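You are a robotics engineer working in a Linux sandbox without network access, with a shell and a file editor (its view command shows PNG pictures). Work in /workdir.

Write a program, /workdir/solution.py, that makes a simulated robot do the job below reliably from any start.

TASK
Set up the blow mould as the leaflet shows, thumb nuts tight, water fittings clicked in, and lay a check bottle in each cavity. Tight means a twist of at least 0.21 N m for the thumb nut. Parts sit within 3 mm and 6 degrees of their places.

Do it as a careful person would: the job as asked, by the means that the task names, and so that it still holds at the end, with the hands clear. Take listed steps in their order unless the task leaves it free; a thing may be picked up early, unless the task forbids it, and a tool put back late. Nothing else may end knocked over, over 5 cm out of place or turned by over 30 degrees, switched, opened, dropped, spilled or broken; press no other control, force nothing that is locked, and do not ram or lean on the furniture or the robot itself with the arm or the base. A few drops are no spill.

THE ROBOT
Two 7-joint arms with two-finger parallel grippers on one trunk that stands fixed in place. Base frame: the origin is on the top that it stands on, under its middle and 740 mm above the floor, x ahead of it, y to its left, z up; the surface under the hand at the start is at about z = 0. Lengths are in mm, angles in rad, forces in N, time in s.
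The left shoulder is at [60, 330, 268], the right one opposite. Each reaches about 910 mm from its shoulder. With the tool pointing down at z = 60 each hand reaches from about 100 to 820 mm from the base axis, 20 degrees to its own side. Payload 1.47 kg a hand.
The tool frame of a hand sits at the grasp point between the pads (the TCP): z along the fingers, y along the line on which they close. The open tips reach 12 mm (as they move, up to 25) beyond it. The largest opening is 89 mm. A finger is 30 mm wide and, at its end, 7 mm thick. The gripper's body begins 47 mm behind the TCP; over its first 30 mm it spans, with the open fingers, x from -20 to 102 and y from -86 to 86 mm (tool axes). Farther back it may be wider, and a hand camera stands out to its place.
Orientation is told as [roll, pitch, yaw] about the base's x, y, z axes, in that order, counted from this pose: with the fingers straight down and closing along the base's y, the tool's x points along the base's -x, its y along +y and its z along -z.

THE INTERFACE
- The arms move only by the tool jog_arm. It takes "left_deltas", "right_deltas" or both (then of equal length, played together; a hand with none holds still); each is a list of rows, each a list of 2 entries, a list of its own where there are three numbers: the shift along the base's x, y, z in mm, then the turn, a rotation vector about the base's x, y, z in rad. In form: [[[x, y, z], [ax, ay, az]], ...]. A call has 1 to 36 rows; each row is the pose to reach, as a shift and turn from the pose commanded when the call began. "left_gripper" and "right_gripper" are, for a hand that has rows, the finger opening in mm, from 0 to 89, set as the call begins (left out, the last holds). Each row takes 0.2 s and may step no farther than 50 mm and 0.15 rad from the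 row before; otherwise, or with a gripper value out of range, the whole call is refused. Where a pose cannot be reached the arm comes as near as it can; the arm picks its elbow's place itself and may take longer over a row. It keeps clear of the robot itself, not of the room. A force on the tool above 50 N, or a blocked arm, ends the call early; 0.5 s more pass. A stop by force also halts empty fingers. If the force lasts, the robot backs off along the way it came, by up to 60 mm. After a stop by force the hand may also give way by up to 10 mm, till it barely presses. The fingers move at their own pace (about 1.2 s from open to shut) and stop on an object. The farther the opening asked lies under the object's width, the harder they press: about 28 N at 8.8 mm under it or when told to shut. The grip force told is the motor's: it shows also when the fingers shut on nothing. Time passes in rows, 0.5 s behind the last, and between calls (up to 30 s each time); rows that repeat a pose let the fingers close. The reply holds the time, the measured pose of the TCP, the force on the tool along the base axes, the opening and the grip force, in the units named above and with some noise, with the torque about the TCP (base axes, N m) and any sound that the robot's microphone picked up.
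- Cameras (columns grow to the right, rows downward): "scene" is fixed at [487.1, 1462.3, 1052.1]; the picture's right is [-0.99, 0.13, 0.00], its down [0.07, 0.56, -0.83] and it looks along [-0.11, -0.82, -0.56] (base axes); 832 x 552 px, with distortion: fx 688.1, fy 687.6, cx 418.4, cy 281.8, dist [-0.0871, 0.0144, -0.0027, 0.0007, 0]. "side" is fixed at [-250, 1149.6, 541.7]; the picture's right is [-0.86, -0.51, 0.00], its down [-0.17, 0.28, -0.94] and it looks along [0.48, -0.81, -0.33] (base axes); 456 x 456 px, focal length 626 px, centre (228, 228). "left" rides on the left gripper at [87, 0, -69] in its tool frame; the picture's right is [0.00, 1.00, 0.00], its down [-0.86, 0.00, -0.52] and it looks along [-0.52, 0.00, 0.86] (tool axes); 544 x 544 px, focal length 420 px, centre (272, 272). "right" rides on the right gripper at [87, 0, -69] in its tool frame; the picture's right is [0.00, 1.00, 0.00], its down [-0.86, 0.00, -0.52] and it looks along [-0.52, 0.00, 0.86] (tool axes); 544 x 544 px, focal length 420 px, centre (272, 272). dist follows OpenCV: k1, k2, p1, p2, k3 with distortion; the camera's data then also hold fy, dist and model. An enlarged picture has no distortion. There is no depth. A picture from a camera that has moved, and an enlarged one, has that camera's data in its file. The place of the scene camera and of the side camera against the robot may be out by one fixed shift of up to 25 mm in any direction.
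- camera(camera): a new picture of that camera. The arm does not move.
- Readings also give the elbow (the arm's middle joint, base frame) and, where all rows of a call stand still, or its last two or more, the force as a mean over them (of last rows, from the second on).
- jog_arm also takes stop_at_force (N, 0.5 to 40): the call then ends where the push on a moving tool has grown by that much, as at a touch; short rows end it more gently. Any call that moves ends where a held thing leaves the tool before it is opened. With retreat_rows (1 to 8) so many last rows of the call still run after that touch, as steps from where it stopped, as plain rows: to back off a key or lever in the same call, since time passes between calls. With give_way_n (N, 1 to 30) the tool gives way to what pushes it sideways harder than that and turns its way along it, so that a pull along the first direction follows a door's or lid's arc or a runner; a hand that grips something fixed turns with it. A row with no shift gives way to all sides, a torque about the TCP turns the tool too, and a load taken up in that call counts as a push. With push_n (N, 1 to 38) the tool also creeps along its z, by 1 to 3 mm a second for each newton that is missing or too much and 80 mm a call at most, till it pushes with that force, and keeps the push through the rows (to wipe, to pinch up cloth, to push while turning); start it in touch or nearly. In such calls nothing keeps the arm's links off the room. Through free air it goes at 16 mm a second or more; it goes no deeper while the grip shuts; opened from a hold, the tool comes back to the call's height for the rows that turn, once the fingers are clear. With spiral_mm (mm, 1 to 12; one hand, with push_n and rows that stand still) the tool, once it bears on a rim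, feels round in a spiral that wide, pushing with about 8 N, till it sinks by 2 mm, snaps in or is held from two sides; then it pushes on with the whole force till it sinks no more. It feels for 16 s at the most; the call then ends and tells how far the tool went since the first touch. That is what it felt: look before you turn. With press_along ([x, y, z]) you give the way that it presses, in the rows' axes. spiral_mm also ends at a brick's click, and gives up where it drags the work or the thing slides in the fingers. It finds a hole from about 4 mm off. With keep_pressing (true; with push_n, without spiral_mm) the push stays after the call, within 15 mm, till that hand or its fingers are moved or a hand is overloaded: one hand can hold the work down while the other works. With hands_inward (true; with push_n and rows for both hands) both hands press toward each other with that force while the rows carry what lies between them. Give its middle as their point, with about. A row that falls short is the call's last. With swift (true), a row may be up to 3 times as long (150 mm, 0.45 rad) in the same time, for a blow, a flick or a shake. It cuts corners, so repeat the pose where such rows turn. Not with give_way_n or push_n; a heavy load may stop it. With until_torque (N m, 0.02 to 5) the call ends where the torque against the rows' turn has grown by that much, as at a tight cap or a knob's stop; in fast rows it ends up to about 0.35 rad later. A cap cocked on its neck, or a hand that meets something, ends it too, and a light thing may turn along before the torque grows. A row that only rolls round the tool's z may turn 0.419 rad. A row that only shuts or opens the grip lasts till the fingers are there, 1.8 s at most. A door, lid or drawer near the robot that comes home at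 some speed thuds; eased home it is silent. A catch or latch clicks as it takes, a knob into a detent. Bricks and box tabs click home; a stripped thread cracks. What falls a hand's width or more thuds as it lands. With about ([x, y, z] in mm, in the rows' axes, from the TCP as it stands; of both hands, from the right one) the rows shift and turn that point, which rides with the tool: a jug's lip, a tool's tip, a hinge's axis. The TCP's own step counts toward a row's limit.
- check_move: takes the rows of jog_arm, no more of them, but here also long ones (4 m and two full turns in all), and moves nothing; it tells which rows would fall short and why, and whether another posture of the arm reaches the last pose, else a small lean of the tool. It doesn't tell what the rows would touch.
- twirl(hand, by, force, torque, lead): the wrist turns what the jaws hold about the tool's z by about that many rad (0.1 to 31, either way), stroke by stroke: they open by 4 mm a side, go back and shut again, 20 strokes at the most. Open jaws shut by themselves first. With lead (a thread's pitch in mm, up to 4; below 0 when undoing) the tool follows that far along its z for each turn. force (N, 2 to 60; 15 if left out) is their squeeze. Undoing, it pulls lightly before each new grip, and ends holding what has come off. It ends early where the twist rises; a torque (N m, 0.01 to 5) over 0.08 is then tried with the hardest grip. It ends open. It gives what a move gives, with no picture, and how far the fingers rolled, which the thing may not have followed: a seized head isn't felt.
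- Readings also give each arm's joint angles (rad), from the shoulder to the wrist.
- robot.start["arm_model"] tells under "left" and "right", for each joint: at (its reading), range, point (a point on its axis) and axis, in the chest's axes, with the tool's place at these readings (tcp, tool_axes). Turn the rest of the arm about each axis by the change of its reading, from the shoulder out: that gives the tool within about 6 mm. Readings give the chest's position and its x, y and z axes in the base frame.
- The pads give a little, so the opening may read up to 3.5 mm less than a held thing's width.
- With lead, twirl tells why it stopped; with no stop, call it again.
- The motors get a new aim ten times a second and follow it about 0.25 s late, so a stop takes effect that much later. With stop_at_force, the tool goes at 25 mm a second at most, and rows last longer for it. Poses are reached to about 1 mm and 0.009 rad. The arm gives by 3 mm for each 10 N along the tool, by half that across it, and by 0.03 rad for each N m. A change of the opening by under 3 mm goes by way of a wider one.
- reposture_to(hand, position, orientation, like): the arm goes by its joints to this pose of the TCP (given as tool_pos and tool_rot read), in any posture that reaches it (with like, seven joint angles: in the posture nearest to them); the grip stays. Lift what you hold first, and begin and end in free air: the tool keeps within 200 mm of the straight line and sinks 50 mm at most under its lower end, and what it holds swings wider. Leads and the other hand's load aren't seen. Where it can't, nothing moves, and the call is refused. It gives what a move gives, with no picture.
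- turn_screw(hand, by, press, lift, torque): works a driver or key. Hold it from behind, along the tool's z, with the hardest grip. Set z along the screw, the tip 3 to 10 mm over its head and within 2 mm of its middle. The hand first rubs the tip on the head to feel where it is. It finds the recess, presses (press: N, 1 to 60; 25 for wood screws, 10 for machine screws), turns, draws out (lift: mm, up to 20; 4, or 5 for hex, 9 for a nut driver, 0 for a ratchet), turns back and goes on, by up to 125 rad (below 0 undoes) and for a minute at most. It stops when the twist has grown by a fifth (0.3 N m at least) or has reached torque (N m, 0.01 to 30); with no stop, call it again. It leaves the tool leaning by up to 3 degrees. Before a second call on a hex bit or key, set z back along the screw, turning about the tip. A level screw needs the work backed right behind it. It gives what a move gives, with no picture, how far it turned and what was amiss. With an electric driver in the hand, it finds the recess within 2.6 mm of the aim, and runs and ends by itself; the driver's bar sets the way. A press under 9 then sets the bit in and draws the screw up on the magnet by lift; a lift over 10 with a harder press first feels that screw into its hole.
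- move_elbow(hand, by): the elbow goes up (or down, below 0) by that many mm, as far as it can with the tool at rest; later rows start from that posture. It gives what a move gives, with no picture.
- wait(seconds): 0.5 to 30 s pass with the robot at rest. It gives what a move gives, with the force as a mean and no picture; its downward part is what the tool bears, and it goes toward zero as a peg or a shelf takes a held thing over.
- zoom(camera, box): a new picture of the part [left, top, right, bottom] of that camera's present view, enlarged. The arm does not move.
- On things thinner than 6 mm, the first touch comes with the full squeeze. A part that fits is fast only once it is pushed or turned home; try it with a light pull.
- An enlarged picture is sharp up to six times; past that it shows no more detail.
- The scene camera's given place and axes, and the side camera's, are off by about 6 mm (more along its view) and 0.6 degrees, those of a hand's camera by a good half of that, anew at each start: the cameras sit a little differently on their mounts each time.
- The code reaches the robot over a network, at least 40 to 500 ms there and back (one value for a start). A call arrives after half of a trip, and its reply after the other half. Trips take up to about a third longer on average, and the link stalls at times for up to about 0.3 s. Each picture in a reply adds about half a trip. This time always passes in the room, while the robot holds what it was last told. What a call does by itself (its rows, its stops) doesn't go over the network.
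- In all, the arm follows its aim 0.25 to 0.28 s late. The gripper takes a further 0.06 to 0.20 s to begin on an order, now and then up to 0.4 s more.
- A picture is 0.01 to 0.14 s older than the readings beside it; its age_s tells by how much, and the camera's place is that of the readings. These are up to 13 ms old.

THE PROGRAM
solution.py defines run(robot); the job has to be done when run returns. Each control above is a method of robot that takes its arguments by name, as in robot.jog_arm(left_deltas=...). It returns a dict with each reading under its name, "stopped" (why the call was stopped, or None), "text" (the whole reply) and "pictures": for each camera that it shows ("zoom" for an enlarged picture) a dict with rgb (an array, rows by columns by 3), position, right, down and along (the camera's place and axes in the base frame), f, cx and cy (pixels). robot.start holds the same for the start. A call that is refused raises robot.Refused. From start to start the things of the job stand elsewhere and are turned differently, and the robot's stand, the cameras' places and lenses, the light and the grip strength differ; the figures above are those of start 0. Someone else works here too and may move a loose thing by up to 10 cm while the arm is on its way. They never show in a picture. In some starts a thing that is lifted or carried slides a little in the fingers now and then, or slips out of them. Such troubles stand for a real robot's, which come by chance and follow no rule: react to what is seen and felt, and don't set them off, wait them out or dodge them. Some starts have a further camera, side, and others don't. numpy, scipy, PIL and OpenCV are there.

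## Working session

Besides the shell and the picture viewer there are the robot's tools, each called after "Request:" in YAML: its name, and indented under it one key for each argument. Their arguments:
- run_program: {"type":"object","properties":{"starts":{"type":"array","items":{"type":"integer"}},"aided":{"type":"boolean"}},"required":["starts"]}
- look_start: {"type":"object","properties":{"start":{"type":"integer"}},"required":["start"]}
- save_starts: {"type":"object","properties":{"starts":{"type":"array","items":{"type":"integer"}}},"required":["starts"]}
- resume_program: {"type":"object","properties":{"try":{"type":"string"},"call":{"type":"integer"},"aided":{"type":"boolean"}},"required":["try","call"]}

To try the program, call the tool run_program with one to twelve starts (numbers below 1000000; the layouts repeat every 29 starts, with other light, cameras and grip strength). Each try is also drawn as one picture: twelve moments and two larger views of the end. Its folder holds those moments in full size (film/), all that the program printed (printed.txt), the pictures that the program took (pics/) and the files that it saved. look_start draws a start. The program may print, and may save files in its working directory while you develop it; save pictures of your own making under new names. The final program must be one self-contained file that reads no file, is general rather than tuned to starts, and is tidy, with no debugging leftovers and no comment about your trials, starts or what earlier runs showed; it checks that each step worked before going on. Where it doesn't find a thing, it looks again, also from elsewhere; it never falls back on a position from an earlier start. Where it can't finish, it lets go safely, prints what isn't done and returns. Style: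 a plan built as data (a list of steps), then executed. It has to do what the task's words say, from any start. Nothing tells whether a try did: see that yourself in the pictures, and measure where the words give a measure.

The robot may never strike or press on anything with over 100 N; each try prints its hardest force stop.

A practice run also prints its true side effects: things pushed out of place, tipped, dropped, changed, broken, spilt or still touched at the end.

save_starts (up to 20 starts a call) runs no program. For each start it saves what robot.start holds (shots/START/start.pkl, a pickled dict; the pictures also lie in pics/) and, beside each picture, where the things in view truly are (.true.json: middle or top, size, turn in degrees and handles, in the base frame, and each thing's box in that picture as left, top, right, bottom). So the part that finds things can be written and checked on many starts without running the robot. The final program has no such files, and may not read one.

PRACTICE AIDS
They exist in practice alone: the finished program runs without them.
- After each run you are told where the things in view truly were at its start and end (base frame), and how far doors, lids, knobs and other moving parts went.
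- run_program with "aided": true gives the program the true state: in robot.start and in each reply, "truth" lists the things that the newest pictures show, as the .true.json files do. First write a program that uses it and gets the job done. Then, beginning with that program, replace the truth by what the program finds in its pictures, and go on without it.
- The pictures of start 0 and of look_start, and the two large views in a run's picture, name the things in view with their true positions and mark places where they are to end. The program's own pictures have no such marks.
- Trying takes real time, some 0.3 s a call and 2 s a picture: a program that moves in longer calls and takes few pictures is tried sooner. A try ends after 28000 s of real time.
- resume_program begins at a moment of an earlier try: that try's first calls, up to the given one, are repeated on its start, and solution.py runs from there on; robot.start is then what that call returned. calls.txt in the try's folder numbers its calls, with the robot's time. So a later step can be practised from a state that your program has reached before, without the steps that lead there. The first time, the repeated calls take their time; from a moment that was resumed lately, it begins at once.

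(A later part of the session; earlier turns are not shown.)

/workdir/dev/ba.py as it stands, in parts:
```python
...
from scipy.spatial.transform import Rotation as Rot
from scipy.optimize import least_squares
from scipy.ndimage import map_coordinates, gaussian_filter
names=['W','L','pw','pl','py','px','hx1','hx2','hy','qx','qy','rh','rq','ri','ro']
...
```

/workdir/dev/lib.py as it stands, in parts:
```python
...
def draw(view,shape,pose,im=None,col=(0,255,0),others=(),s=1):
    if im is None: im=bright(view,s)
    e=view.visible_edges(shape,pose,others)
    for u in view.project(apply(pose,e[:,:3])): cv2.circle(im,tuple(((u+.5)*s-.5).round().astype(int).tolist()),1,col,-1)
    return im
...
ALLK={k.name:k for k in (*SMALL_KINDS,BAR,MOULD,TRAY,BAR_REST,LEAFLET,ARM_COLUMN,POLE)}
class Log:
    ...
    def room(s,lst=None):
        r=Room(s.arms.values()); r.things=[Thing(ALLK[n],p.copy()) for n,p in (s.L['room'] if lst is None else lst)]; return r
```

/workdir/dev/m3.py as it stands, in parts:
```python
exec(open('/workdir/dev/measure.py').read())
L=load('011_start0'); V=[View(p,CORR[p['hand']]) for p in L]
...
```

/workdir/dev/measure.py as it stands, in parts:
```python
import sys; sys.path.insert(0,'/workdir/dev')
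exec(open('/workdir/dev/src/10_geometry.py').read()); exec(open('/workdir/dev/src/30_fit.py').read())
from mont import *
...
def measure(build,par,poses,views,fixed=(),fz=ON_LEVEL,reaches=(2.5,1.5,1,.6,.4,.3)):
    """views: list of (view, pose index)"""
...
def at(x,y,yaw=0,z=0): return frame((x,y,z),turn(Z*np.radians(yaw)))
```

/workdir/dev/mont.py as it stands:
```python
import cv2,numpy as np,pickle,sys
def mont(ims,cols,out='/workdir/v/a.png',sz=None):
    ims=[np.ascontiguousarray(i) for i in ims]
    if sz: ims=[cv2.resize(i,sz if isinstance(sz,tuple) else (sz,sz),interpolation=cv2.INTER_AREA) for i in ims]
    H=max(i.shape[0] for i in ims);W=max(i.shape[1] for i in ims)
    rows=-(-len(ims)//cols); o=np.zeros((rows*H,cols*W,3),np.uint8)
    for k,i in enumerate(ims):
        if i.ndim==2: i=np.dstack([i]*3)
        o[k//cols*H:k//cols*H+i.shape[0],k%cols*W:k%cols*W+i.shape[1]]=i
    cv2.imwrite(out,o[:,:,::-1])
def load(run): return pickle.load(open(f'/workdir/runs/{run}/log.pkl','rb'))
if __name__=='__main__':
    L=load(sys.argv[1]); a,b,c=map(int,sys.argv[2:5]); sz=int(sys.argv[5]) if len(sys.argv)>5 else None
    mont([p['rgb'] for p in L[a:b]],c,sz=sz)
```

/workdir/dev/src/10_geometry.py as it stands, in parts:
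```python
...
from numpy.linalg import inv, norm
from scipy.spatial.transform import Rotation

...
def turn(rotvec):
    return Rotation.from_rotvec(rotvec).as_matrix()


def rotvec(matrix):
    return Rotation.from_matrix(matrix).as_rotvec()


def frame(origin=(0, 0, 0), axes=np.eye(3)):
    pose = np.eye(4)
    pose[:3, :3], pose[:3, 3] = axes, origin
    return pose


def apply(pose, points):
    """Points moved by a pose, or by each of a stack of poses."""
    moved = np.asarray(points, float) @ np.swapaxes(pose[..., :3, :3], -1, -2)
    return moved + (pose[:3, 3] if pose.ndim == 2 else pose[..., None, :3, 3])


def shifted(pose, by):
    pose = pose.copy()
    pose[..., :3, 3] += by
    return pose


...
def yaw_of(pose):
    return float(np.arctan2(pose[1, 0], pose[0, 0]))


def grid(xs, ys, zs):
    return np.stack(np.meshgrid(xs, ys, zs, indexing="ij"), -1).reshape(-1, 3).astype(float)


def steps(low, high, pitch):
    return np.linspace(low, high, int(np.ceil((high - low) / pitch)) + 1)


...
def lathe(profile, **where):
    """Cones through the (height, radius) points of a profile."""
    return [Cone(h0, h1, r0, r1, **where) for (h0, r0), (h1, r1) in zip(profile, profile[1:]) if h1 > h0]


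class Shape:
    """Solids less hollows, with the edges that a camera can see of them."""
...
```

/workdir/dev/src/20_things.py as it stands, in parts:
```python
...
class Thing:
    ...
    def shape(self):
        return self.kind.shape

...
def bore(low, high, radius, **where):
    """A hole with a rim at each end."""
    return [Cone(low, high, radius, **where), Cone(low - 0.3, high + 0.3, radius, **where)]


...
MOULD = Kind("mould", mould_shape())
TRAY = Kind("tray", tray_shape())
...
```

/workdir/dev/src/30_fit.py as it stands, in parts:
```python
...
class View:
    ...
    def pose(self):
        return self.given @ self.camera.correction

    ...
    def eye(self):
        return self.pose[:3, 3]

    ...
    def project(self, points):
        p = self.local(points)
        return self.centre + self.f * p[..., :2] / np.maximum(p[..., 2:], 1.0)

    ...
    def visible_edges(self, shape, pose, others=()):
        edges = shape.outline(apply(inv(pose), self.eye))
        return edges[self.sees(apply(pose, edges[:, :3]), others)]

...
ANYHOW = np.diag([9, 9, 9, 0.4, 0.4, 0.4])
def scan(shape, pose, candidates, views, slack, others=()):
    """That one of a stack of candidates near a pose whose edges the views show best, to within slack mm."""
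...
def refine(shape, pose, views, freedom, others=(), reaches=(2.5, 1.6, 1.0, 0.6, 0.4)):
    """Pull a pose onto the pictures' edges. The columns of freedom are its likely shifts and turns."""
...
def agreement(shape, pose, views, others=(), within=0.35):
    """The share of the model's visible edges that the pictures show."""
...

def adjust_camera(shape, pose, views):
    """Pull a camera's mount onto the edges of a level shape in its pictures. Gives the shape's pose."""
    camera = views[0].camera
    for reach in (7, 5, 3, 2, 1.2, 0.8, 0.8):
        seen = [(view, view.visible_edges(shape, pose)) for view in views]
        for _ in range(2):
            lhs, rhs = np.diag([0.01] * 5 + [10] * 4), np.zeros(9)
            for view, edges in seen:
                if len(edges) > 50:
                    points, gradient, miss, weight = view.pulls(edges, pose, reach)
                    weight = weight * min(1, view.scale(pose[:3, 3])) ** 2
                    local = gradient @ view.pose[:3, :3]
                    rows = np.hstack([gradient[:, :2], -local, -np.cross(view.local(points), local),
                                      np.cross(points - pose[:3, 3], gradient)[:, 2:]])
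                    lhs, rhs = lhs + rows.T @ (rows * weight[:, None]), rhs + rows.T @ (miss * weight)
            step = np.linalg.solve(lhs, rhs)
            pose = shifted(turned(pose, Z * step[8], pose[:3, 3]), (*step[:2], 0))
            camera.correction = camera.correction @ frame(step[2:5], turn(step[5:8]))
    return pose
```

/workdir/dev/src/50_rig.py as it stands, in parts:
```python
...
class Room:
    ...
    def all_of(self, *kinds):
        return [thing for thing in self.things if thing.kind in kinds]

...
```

View /workdir/v/a.png

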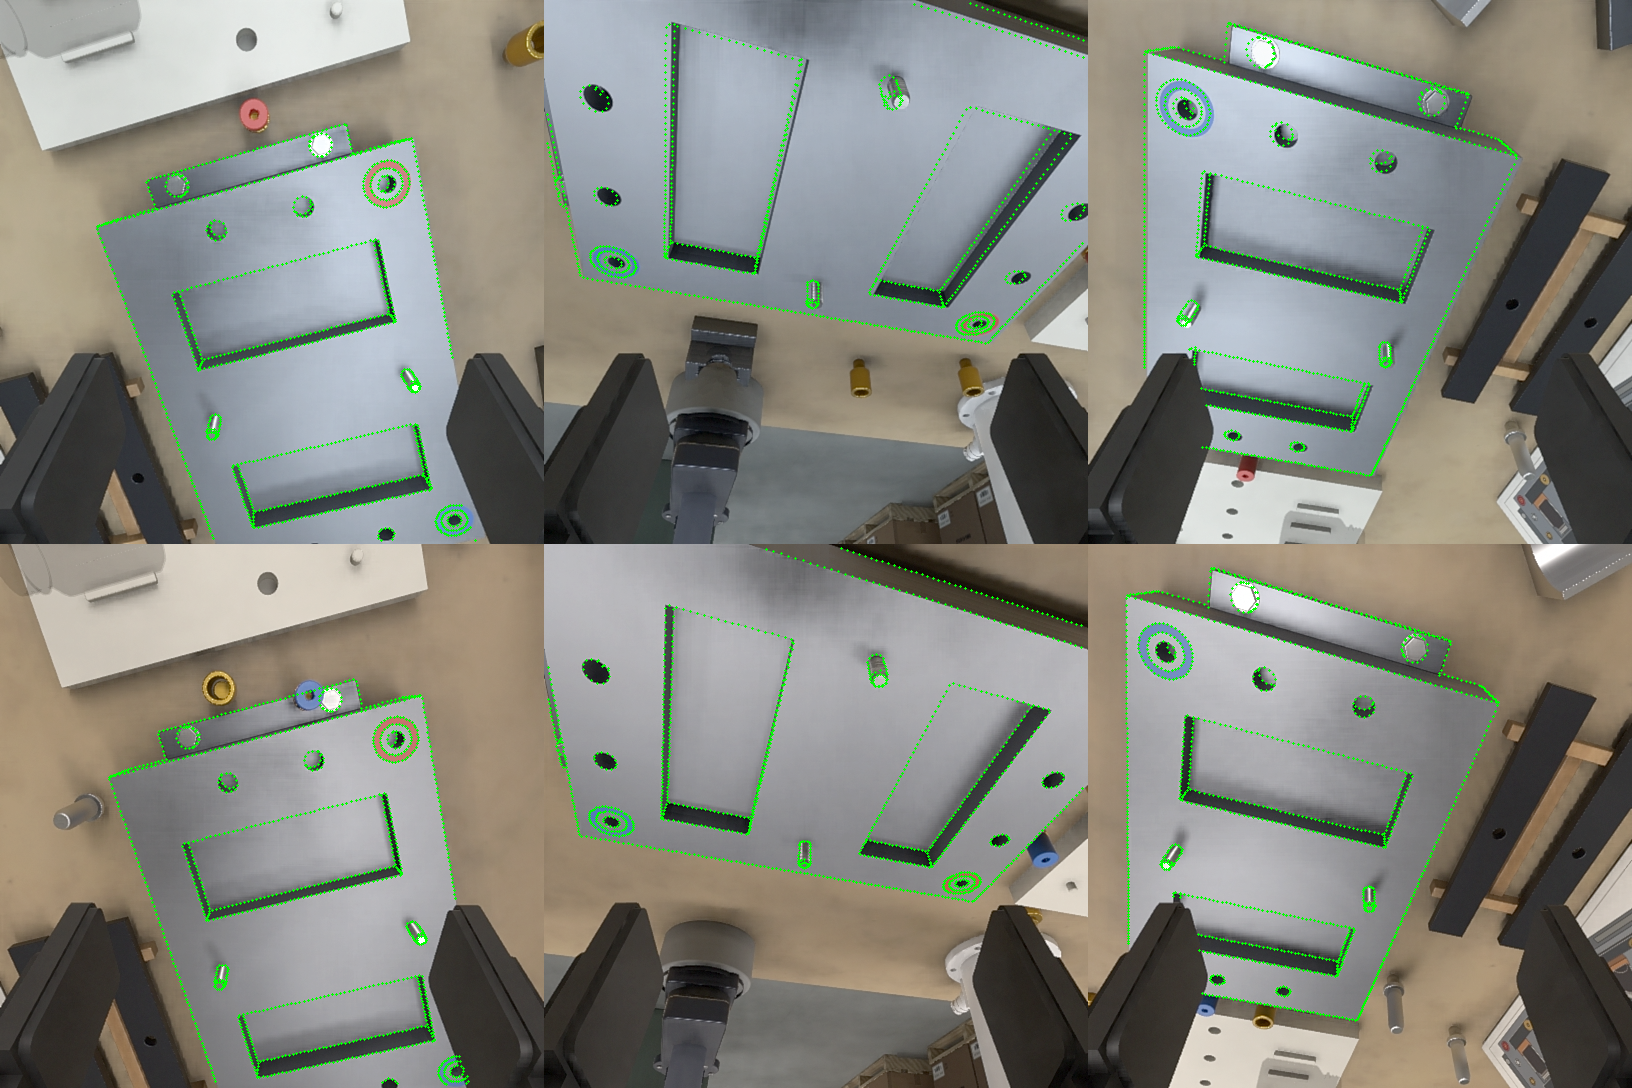

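```bash
cd /workdir && python3 - <<'E'
p='dev/src/30_fit.py'; s=open(p).read()
s=s[:s.index("def adjust_camera")]+'''def adjust_camera(shape, pose, views):
    """Fit a camera's mount to its pictures of a level shape. Gives the shape's pose, if enough of them agree."""
    camera, sightings = views[0].camera, []
    for view in views:
        shifts = grid(*[steps(-16, 16, 2)] * 2, [0]) @ view.pose[:3, :3].T
        own = scan(shape, pose, shifted(np.tile(pose, (len(shifts), 1, 1)), shifts), [view], 2)
        own = refine(shape, own, [view], ANYHOW, (), (5, 5, 3, 3, 2, 1.2, 0.8, 0.8))
        marks = view.visible_edges(shape, own)[::10, :3]
        if len(marks) > 15 and agreement(shape, own, [view]) > 0.65:
            sightings.append((view, marks, view.project(apply(own, marks))))

    def misses(p):
        camera.correction = frame(p[:3], turn(p[3:6] / 300))
        trial = pose @ frame((p[6], p[7], 0), turn(Z * p[8] / 300))
        return np.concatenate([0.05 * p] + [(view.project(apply(trial, marks)) - pixels).ravel()
                                            for view, marks, pixels in sightings])

    best = least_squares(misses, np.zeros(9), loss="soft_l1", f_scale=0.4).x
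    if len(sightings) < 3 or np.median(abs(misses(best))) > 0.6:
        return None
    return pose @ frame((best[6], best[7], 0), turn(Z * best[8] / 300))
'''
open(p,'w').write(s)
p='dev/src/10_geometry.py'; s=open(p).read()
s=s.replace("from scipy.spatial","from scipy.optimize import least_squares\nfrom scipy.spatial"); open(p,'w').write(s)
E
cat > /tmp/t.py <<'E'
exec(open('/workdir/dev/lib.py').read())
for d in sorted(glob.glob('/workdir/runs/02[012]_*/log.pkl')):
    g=Log(d); room=g.room(); m=room.all_of(MOULD)[0]
    V=[g.view(i) for i in range(min(13,len(g.L['views'])))]
    for h,c in g.cams.items():
        sel=[v for v in V if v.camera is c]; c.correction=np.eye(4); t=time.time()
        p=adjust_camera(m.shape,shifted(m.pose,(3,-3,0)),sel)
        print(d[14:-8],h[0],p is not None and '%s %5.1f'%(p[:2,3],yaw_of(p)*1e3),c.correction[:3,3].round(1),(rotvec(c.correction[:3,:3])*1e3).round(1),p is not None and [round(agreement(m.shape,p,[v]),2) for v in sel],'%.1fs'%(time.time()-t))
E
python3 /tmp/t.py
```

```text
020_start19 l [ 306.05 -150.38]   0.4 [ 0.8 -1.   5.9] [-4.9 -0.9 -2.3] [0.86, 0.56, 0.81, 0.87, 0.82, 0.84, 0.88] 3.2s
020_start19 r [ 305.79 -149.62]  -0.4 [-1.3 -2.5 -1.5] [-4.5  3.4 -3.6] [0.9, 0.89, 0.0, 0.87, 0.9, 0.87] 2.6s
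020_start3 l [ 305.71 -250.81]   1.3 [-3.7 -2.2  1. ] [-3.4  0.3  5.5] [0.85, 0.0, 0.87, 0.87, 0.87, 0.85] 2.7s
020_start3 r [ 305.52 -250.09]  -0.1 [ 0.7 -0.8  6.9] [3.  0.1 0.1] [0.89, 0.89, 0.89, 0.0, 0.88, 0.89, 0.82] 3.9s
020_start7 l [ 305.93 -150.88]  -0.6 [-4.2  1.4 -4.4] [-4.4  4.  -0.6] [0.89, 0.77, 0.87, 0.9, 0.88, 0.87, 0.92] 3.1s
020_start7 r [ 306.2  -149.93]  -1.1 [ 1.   2.2 -4.4] [ 3.4 -6.8 -0.2] [0.88, 0.84, 0.0, 0.83, 0.84, 0.84] 2.9s
021_start18 l [304.87 250.62]   0.4 [-2.1  2.3  1.6] [1.8 2.6 4.8] [0.88, 0.0, 0.83, 0.87, 0.84, 0.85, 0.86, 0.88] 3.3s
021_start18 r [304.41 250.04]  -3.6 [-0.3 -3.6 -0.5] [ 0.7 -4.7  6.2] [0.86, 0.0, 0.87, 0.9, 0.85] 2.1s
021_start4 l [306.29  -0.93]  -0.7 [-1.1 -2.5 -5.9] [-0.4  6.2 -1.8] [0.88, 0.0, 0.88, 0.91, 0.89, 0.88, 0.88] 2.9s
021_start4 r [306.13   0.44]   0.7 [ 1.4 -0.9  2.4] [-0.5 -7.5  3.2] [0.88, 0.88, 0.0, 0.86, 0.9, 0.87] 2.5s
022_start11 l [ 305.77 -149.12]   0.3 [0.9 2.2 2.6] [ 2.8 -0.9 -2.6] [0.91, 0.76, 0.91, 0.9, 0.89, 0.88, 0.92] 2.8s
022_start11 r [ 304.67 -148.88]  -0.1 [ 0.3 -2.1 -0.2] [-1.9 -1.5 -0.8] [0.89, 0.85, 0.0, 0.81, 0.86, 0.82] 2.5s
022_start14 l [306.15 -50.99]   0.4 [-0.8 -1.5 -6.4] [-7.  -5.2  3.5] [0.85, 0.0, 0.89, 0.89, 0.9, 0.9, 0.88] 3.0s
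022_start14 r [306.24 -49.9 ]   0.1 [-1.1 -1.5 -1.4] [ 8.4  0.5 -5.9] [0.87, 0.88, 0.0, 0.87, 0.9, 0.88] 2.6s
022_start18 l [304.95 250.55]  -1.3 [-1.6  2.3  1.6] [1.6 1.5 6.5] [0.86, 0.0, 0.82, 0.87, 0.75, 0.8, 0.86, 0.87] 3.3s
022_start18 r [304.5  249.95]  -1.1 [-0.5 -3.  -0.6] [ 2.  -3.9  3.7] [0.89, 0.0, 0.87, 0.9, 0.86] 2.0s
022_start25 l [303.89 -49.77]  -0.1 [1.8 1.7 2.3] [0.3 4.1 1. ] [0.87, 0.0, 0.85, 0.89, 0.89, 0.86, 0.87] 2.9s
022_start25 r [303.94 -50.85]   0.3 [ 1.5 -2.6  0.2] [-8.5 -1.4  2.7] [0.9, 0.9, 0.0, 0.87, 0.86, 0.84] 2.6s
022_start26 l [299.75 -50.33]   0.3 [ 0.3 -4.2  2.3] [-9.2  6.2  2.5] [0.85, 0.0, 0.87, 0.91] 1.5s
022_start26 r [304.31 -51.16]  -1.1 [-3.3 -0.9  3.6] [-6.2 -4.4  3.7] [0.88, 0.87, 0.0, 0.85, 0.85, 0.85] 2.6s
022_start27 l [304.1  150.55]   0.6 [-0.5  3.1 -6.4] [ 4.2  6.3 -3.5] [0.88, 0.0, 0.82, 0.87, 0.82, 0.86, 0.85, 0.84] 3.4s
022_start27 r [303.93 149.71]  -0.2 [0.2 1.7 0.9] [-0.8  0.2 -2.1] [0.9, 0.0, 0.86, 0.83, 0.9] 1.9s
022_start4 l [306.09  -0.48]  -0.1 [-1.2 -2.3 -5.8] [ 0.3  7.5 -1.7] [0.88, 0.0, 0.88, 0.91, 0.9, 0.88, 0.89] 2.8s
022_start4 r [306.14   0.52]   0.6 [ 1.2 -0.8  2.4] [-0.3 -6.8  3.5] [0.89, 0.88, 0.0, 0.86, 0.89, 0.87] 2.4s
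022_start5 l [303.9  -49.84]  -0.0 [-0.6  0.   3.2] [0.3 1.4 0.4] [0.88, 0.0, 0.88, 0.91, 0.89, 0.9, 0.87] 2.7s
022_start5 r [303.76 -50.57]   0.4 [-0.8 -0.5 -1.7] [ 8.5  7.  -4.8] [0.85, 0.85, 0.0, 0.83, 0.86, 0.84] 2.4s
```

```bash
cd /workdir && grep -h -i -E "left the|slip|held|snap" runs/01[2-5]*/printed.txt | cut -c1-260 | sort | uniq | head -12; grep -h -E "tilt [1-9][0-9]" runs/02[012]*/printed.txt /dev/null -H | cut -c6-150 | grep -v pin; cat dev/measure.py | head -60
```

```text
    rep(h,[x,y,170],yaw); z=ztip+tip(w); b.move(h,[x,y,z+above],[0,0,yaw]); say(tag+' hover',h,b.move(h,[x,y,z+above],[0,0,yaw])); snap(b,h,tag=tag)
push 342.7 [225.1, 182.6, 69.4] [0.0, 0.007, -1.569] F [-7.2, -10.9, 29.0] T [-0.3, 0.23, -0.02] gap 16.7 27.7 None ['heard: snap']
020_start3/printed.txt:  identify#7 ['nut', 'bush'] [ 368. -435.   15.] -> guide bush [ 369.  -438.9    9.8] tilt 93 merit 0.72 4.0s
020_start3/printed.txt:  identify#9 ['nut'] [ 161. -653.   15.] -> thumb nut [ 162.8 -652.8   13.1] tilt 89 merit 0.77 0.9s
020_start4/printed.txt:  identify#7 ['nut', 'bush'] [ 180. -288.   15.] -> thumb nut [ 181.5 -289.9   10.2] tilt 33 merit 0.86 4.3s
020_start4/printed.txt:  identify#9 ['bush'] [ 246. -186.   15.] -> guide bush [ 247.  -188.5   11.7] tilt 70 merit 0.76 1.5s
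020_start5/printed.txt:  identify#3 ['red'] [ 311. -231.   15.] -> red water fitting [ 311.5 -239.4   10.5] tilt 72 merit 0.68 2.0s
020_start5/printed.txt:  identify#8 ['bush'] [ 467. -248.   15.] -> guide bush [ 467.8 -251.8    9.8] tilt 91 merit 0.74 1.3s
020_start7/printed.txt:  identify#2 ['blue'] [ 247. -343.   15.] -> blue water fitting [ 247.4 -337.1   13.8] tilt 50 merit 0.75 1.9s
020_start7/printed.txt:  identify#9 ['nut'] [ 449. -197.   15.] -> thumb nut [ 449.7 -194.2   13.3] tilt 52 merit 0.87 1.4s
021_start4/printed.txt:  identify#7 ['nut', 'bush'] [ 180. -290.   15.] -> thumb nut [ 181.7 -290.    10.2] tilt 33 merit 0.89 2.7s
021_start4/printed.txt:  identify#9 ['bush'] [ 246. -186.   15.] -> guide bush [ 247.1 -188.6   12. ] tilt 70 merit 0.75 1.4s
022_start11/printed.txt:  identify#2 ['blue'] [ 356. -331.   15.] -> blue water fitting [ 354.7 -338.2    8.6] tilt 88 merit 0.76 2.0s
022_start11/printed.txt:  identify#3 ['blue'] [ 356. -331.   15.] -> blue water fitting [ 354.8 -338.2    8.5] tilt 89 merit 0.70 2.8s
022_start25/printed.txt:  identify#2 ['blue'] [ 152. -362.   15.] -> blue water fitting [ 161.  -367.3    9.3] tilt 91 merit 0.73 1.6s
022_start25/printed.txt:  identify#3 ['blue'] [ 152. -362.   15.] -> blue water fitting [ 160.  -367.1    9. ] tilt 91 merit 0.70 7.6s
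022_start25/printed.txt:  identify#4 ['red'] [ 101. -450.   15.] -> red water fitting [ 105.6 -442.6    8.3] tilt 89 merit 0.76 1.1s
022_start25/printed.txt:  identify#5 ['red'] [ 101. -450.   15.] -> red water fitting [ 105.7 -442.5    8.4] tilt 91 merit 0.76 1.1s
022_start27/printed.txt:  identify#7 ['nut', 'bush'] [280. -32.  15.] -> thumb nut [280.3 -29.5   8.9] tilt 13 merit 0.78 0.4s
022_start27/printed.txt:  identify#8 ['nut', 'bush'] [280. -32.  15.] -> thumb nut [280.2 -29.5   9.1] tilt 14 merit 0.81 0.5s
022_start4/printed.txt:  identify#7 ['nut', 'bush'] [ 180. -289.   15.] -> thumb nut [ 181.4 -290.    10.3] tilt 33 merit 0.88 2.6s
022_start4/printed.txt:  identify#8 ['nut', 'bush'] [ 180. -289.   15.] -> thumb nut [ 181.5 -290.1   10.3] tilt 33 merit 0.89 4.5s
022_start4/printed.txt:  identify#10 ['bush'] [ 246. -186.   15.] -> guide bush [ 247.3 -188.7   12.1] tilt 70 merit 0.72 1.8s
022_start4/printed.txt:  identify#11 ['bush'] [ 246. -186.   15.] -> guide bush [ 246.9 -189.2   11. ] tilt 71 merit 0.81 4.2s
022_start5/printed.txt:  identify#4 ['red'] [ 311. -232.   15.] -> red water fitting [ 311.4 -239.2   11.5] tilt 66 merit 0.66 6.4s
022_start5/printed.txt:  identify#5 ['red'] [ 311. -232.   15.] -> red water fitting [ 311.4 -239.5   10.9] tilt 72 merit 0.68 10.7s
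022_start5/printed.txt:  identify#10 ['bush'] [ 467. -249.   15.] -> guide bush [ 467.8 -251.7   10.4] tilt 91 merit 0.73 8.0s
022_start5/printed.txt:  identify#11 ['bush'] [ 467. -249.   15.] -> guide bush [ 467.8 -251.7   10.4] tilt 91 merit 0.73 1.3s
import sys; sys.path.insert(0,'/workdir/dev')
exec(open('/workdir/dev/src/10_geometry.py').read()); exec(open('/workdir/dev/src/30_fit.py').read())
from mont import *
CORR={'left':frame([-.64,-3.15,7.04],turn(np.array([1.24,.68,6.39])*1e-3)),'right':frame([-.79,1.54,0],turn(np.array([-.16,.39,-.19])*1e-3))}
def draw(view,shape,pose,im=None,col=(0,255,0),others=(),s=1):
    if im is None: im=cv2.resize((255*(view.rgb/255.)**.7).astype(np.uint8),None,fx=s,fy=s)
    e=view.visible_edges(shape,pose,others)
    for u in view.project(apply(pose,e[:,:3])): cv2.circle(im,tuple(((u+.5)*s-.5).round().astype(int).tolist()),1,col,-1)
    return im
def measure(build,par,poses,views,fixed=(),fz=ON_LEVEL,reaches=(2.5,1.5,1,.6,.4,.3)):
    """views: list of (view, pose index)"""
    par=dict(par);keys=[k for k in par if k not in fixed];poses=list(poses)
    from scipy.spatial import cKDTree
    for reach in reaches:
      for it in range(2):
        sh=build(**par); alt=[build(**{**par,k:par[k]+.03}) for k in keys]
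        n=len(keys)+6*len(poses); A=np.eye(n)*.3; B=np.zeros(n)
        for v,i in views:
            T=poses[i];e=v.visible_edges(sh,T); P,g,m,w=v.pulls(e,T,reach); J=np.zeros((len(e),n)); eye=apply(inv(T),v.eye)
            for j,a in enumerate(alt):
                e2=np.vstack([a.creases,*(x for s in a.solids for x in s.limbs(eye,a.pitch))])
                d,ix=cKDTree(e2[:,:3]).query(e[:,:3]); dd=(e2[ix,:3]-e[:,:3])*(d<.1)[:,None]
                J[:,j]=((dd@T[:3,:3].T)*g).sum(1)/.03
            J[:,len(keys)+6*i:len(keys)+6*i+6]=np.hstack([g,np.cross(P-T[:3,3],g)])@fz
            A+=J.T@(J*w[:,None]);B+=J.T@(m*w)
        x=np.linalg.solve(A,B)
        for j,k in enumerate(keys): par[k]+=x[j]
        for i in range(len(poses)):
            s=fz@x[len(keys)+6*i:][:6]; poses[i]=shifted(turned(poses[i],s[3:],poses[i][:3,3]),s[:3])
    sh=build(**par)
    print(build.__name__,{k:round(float(v),2) for k,v in par.items()},[(p[:3,3].round(1).tolist(),round(np.degrees(yaw_of(p)),1)) for p in poses],[round(agreement(sh,poses[i],[v]),2) for v,i in views])
    return [draw(v,sh,poses[i]) for v,i in views]
def at(x,y,yaw=0,z=0): return frame((x,y,z),turn(Z*np.radians(yaw)))
```

```bash
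cd /workdir && cat > /tmp/t.py <<'E'
exec(open('/workdir/dev/lib.py').read())
ims=[]
for a in ('022_start25:3','022_start25:5','020_start3:9','022_start5:11'):
    run,k=a.split(':'); g=Log(run); d=g.L['ident'][int(k)]; room=g.room(d['room']); V=[g.view(i) for i in d['views']]
    kind=ALLK[d['got'][0]]; p=d['got'][1]
    for v in V[-2:]:
        im=draw(v,kind.shape,p,s=2,others=room.things); u=((v.project(apply(p,kind.shape.middle)))*2).astype(int); ims.append(im[max(u[1]-210,0):u[1]+210,max(u[0]-210,0):u[0]+210])
mont(ims,4)
E
python3 /tmp/t.py; grep -h -o -E "stopped[^]]{0,200}" runs/01[2-5]*/printed.txt | sed 's/[0-9]\+/N/g' | cut -c1-200| sort | uniq -c
```

```text
      6 stopped in row N (left hand): the force on the tool changed by as much as was asked; the commanded pose now lies on the row's line, as far along as the tool got ["stopped in row N (left hand): the for
      5 stopped in row N (right hand): the force on the tool changed by as much as was asked; the commanded pose now lies on the row's line, as far along as the tool got ["stopped in row N (right hand): the f
      3 stopped: the jaws are shut, and hold nothing'
```

View /workdir/v/a.png

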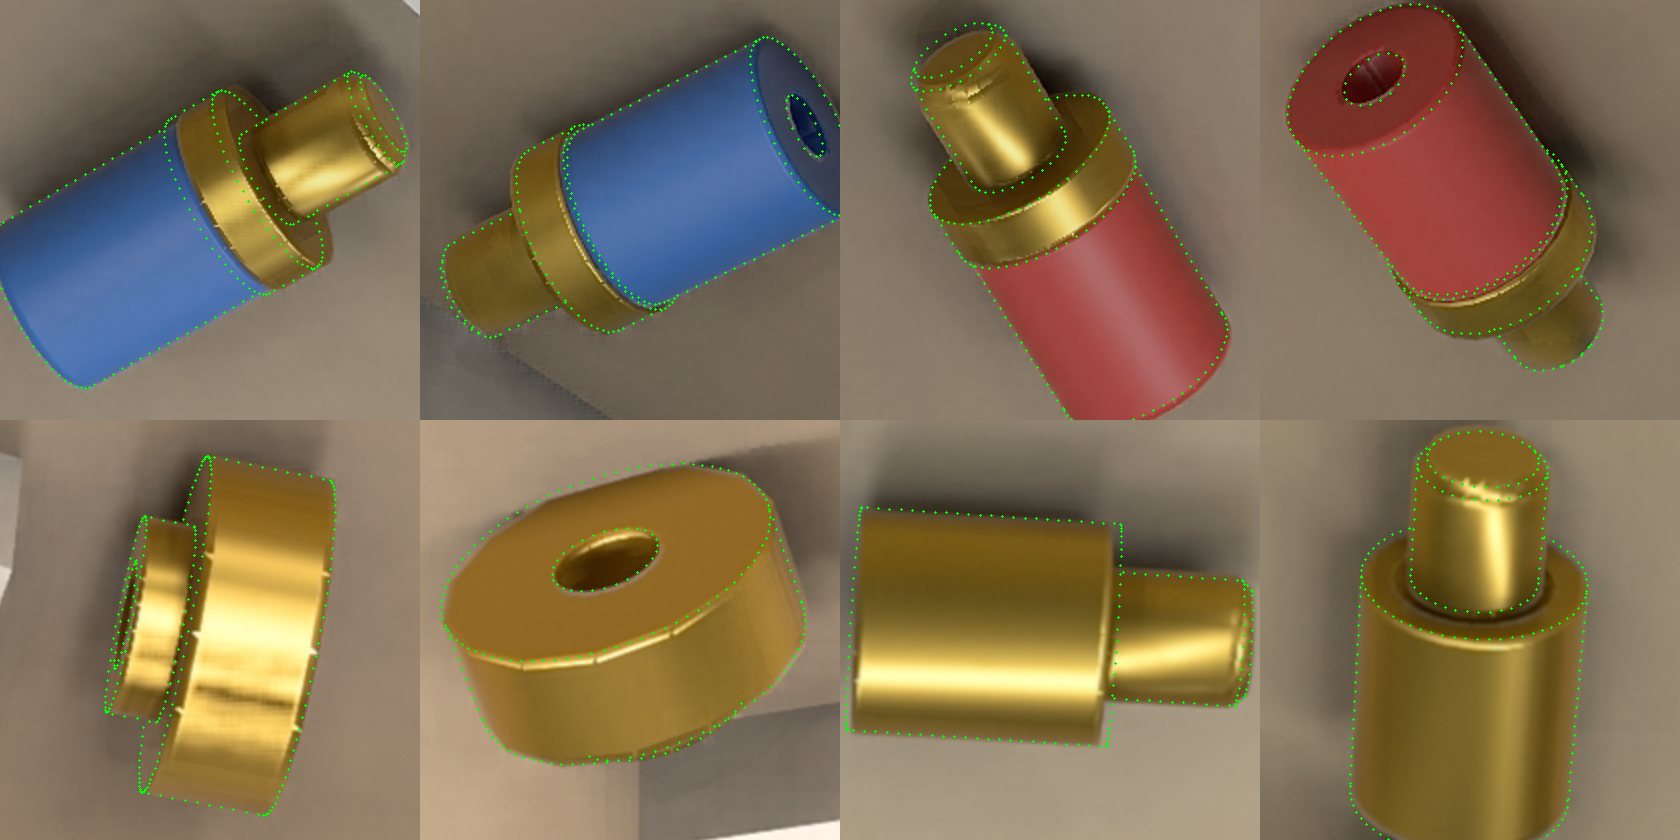

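```bash
cd /workdir && cat > dev/m4.py <<'E'
exec(open('/workdir/dev/lib.py').read())
src=open('/workdir/dev/measure.py').read(); exec(src[src.index('def measure'):src.index('def at(')].replace("[(p[:3,3].round(1).tolist(),round(np.degrees(yaw_of(p)),1)) for p in poses],[round(agreement(sh,poses[i],[v]),2) for v,i in views]","np.mean([agreement(sh,poses[i],[v]) for v,i in views]).round(3),len(views)"))
def fitting(c,rs,s,rf,t,rb,L,rh): return Shape(lathe([(0,rs-c),(c,rs),(s,rs),(s,rf),(t,rf),(t,rb),(L,rb)]),bore(20,L,rh),pitch=1.)
def pin(c,rs,s,rf,t,rb,u,L,rt): return Shape(lathe([(0,rs-c),(c,rs),(s,rs),(s,rf),(t,rf),(t,rb),(u,rb),(L,rt)]),pitch=1.)
def bush(c,rs,s,rb,L,rh): return Shape(lathe([(0,rs-c),(c,rs),(s,rs),(s,rb),(L,rb)]),bore(15,L,rh),pitch=1.)
def nut(rs,s,rb,L,rh): return Shape(lathe([(0,rs),(s,rs),(s,rb),(L,rb)]),bore(0,L,rh),pitch=1.)
P={'fitting':(fitting,dict(c=.8,rs=4.6,s=11,rf=8.9,t=16,rb=8.4,L=36,rh=2.9)),'pin':(pin,dict(c=.8,rs=5.6,s=12,rf=9.9,t=16,rb=7,u=51.5,L=55,rt=4.9)),'bush':(bush,dict(c=.8,rs=5.6,s=12,rb=9.9,L=35,rh=7.3)),'nut':(nut,dict(rs=8,s=4,rb=13.7,L=14,rh=4.4))}
G=[Log(d) for d in sorted(glob.glob('/workdir/runs/02[012]_*/log.pkl')) if not any(x in d for x in('022_start14','022_start26','022_start11'))]
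for name,(b,par) in P.items():
    poses,views=[],[]
    items=[(g,d) for g in G for d in g.L['ident'] if d['got'] and d['got'][0].endswith(name)]
    items.sort(key=lambda x:x[1]['got'][1][2,2])
    for g,d in items[:12]:
        if name=='pin' and d['got'][1][2,2]<.9 and d['point'][1]>-100: continue
        room=g.room(d['room'])
        for i in d['views']:
            v=g.view(i); v.screens=list(v.screens)+room.all_of(MOULD,TRAY); views.append((v,len(poses)))
        poses.append(d['got'][1])
    measure(b,par,poses,views,fz=ANYHOW,reaches=(1.2,.8,.5,.4,.3))
E
python3 dev/m4.py
```

```text
fitting {'c': 0.91, 'rs': 4.69, 's': 10.99, 'rf': 8.86, 't': 15.93, 'rb': 8.45, 'L': 35.85, 'rh': 2.91} 0.842 27
pin {'c': 1.03, 'rs': 5.79, 's': 12.62, 'rf': 9.87, 't': 16.69, 'rb': 6.93, 'u': 51.58, 'L': 55.33, 'rt': 4.64} 0.737 23
bush {'c': 1.14, 'rs': 5.86, 's': 12.84, 'rb': 9.89, 'L': 34.91, 'rh': 7.24} 0.816 26
nut {'rs': 8.03, 's': 3.98, 'rb': 13.67, 'L': 14.03, 'rh': 4.39} 0.807 26
```

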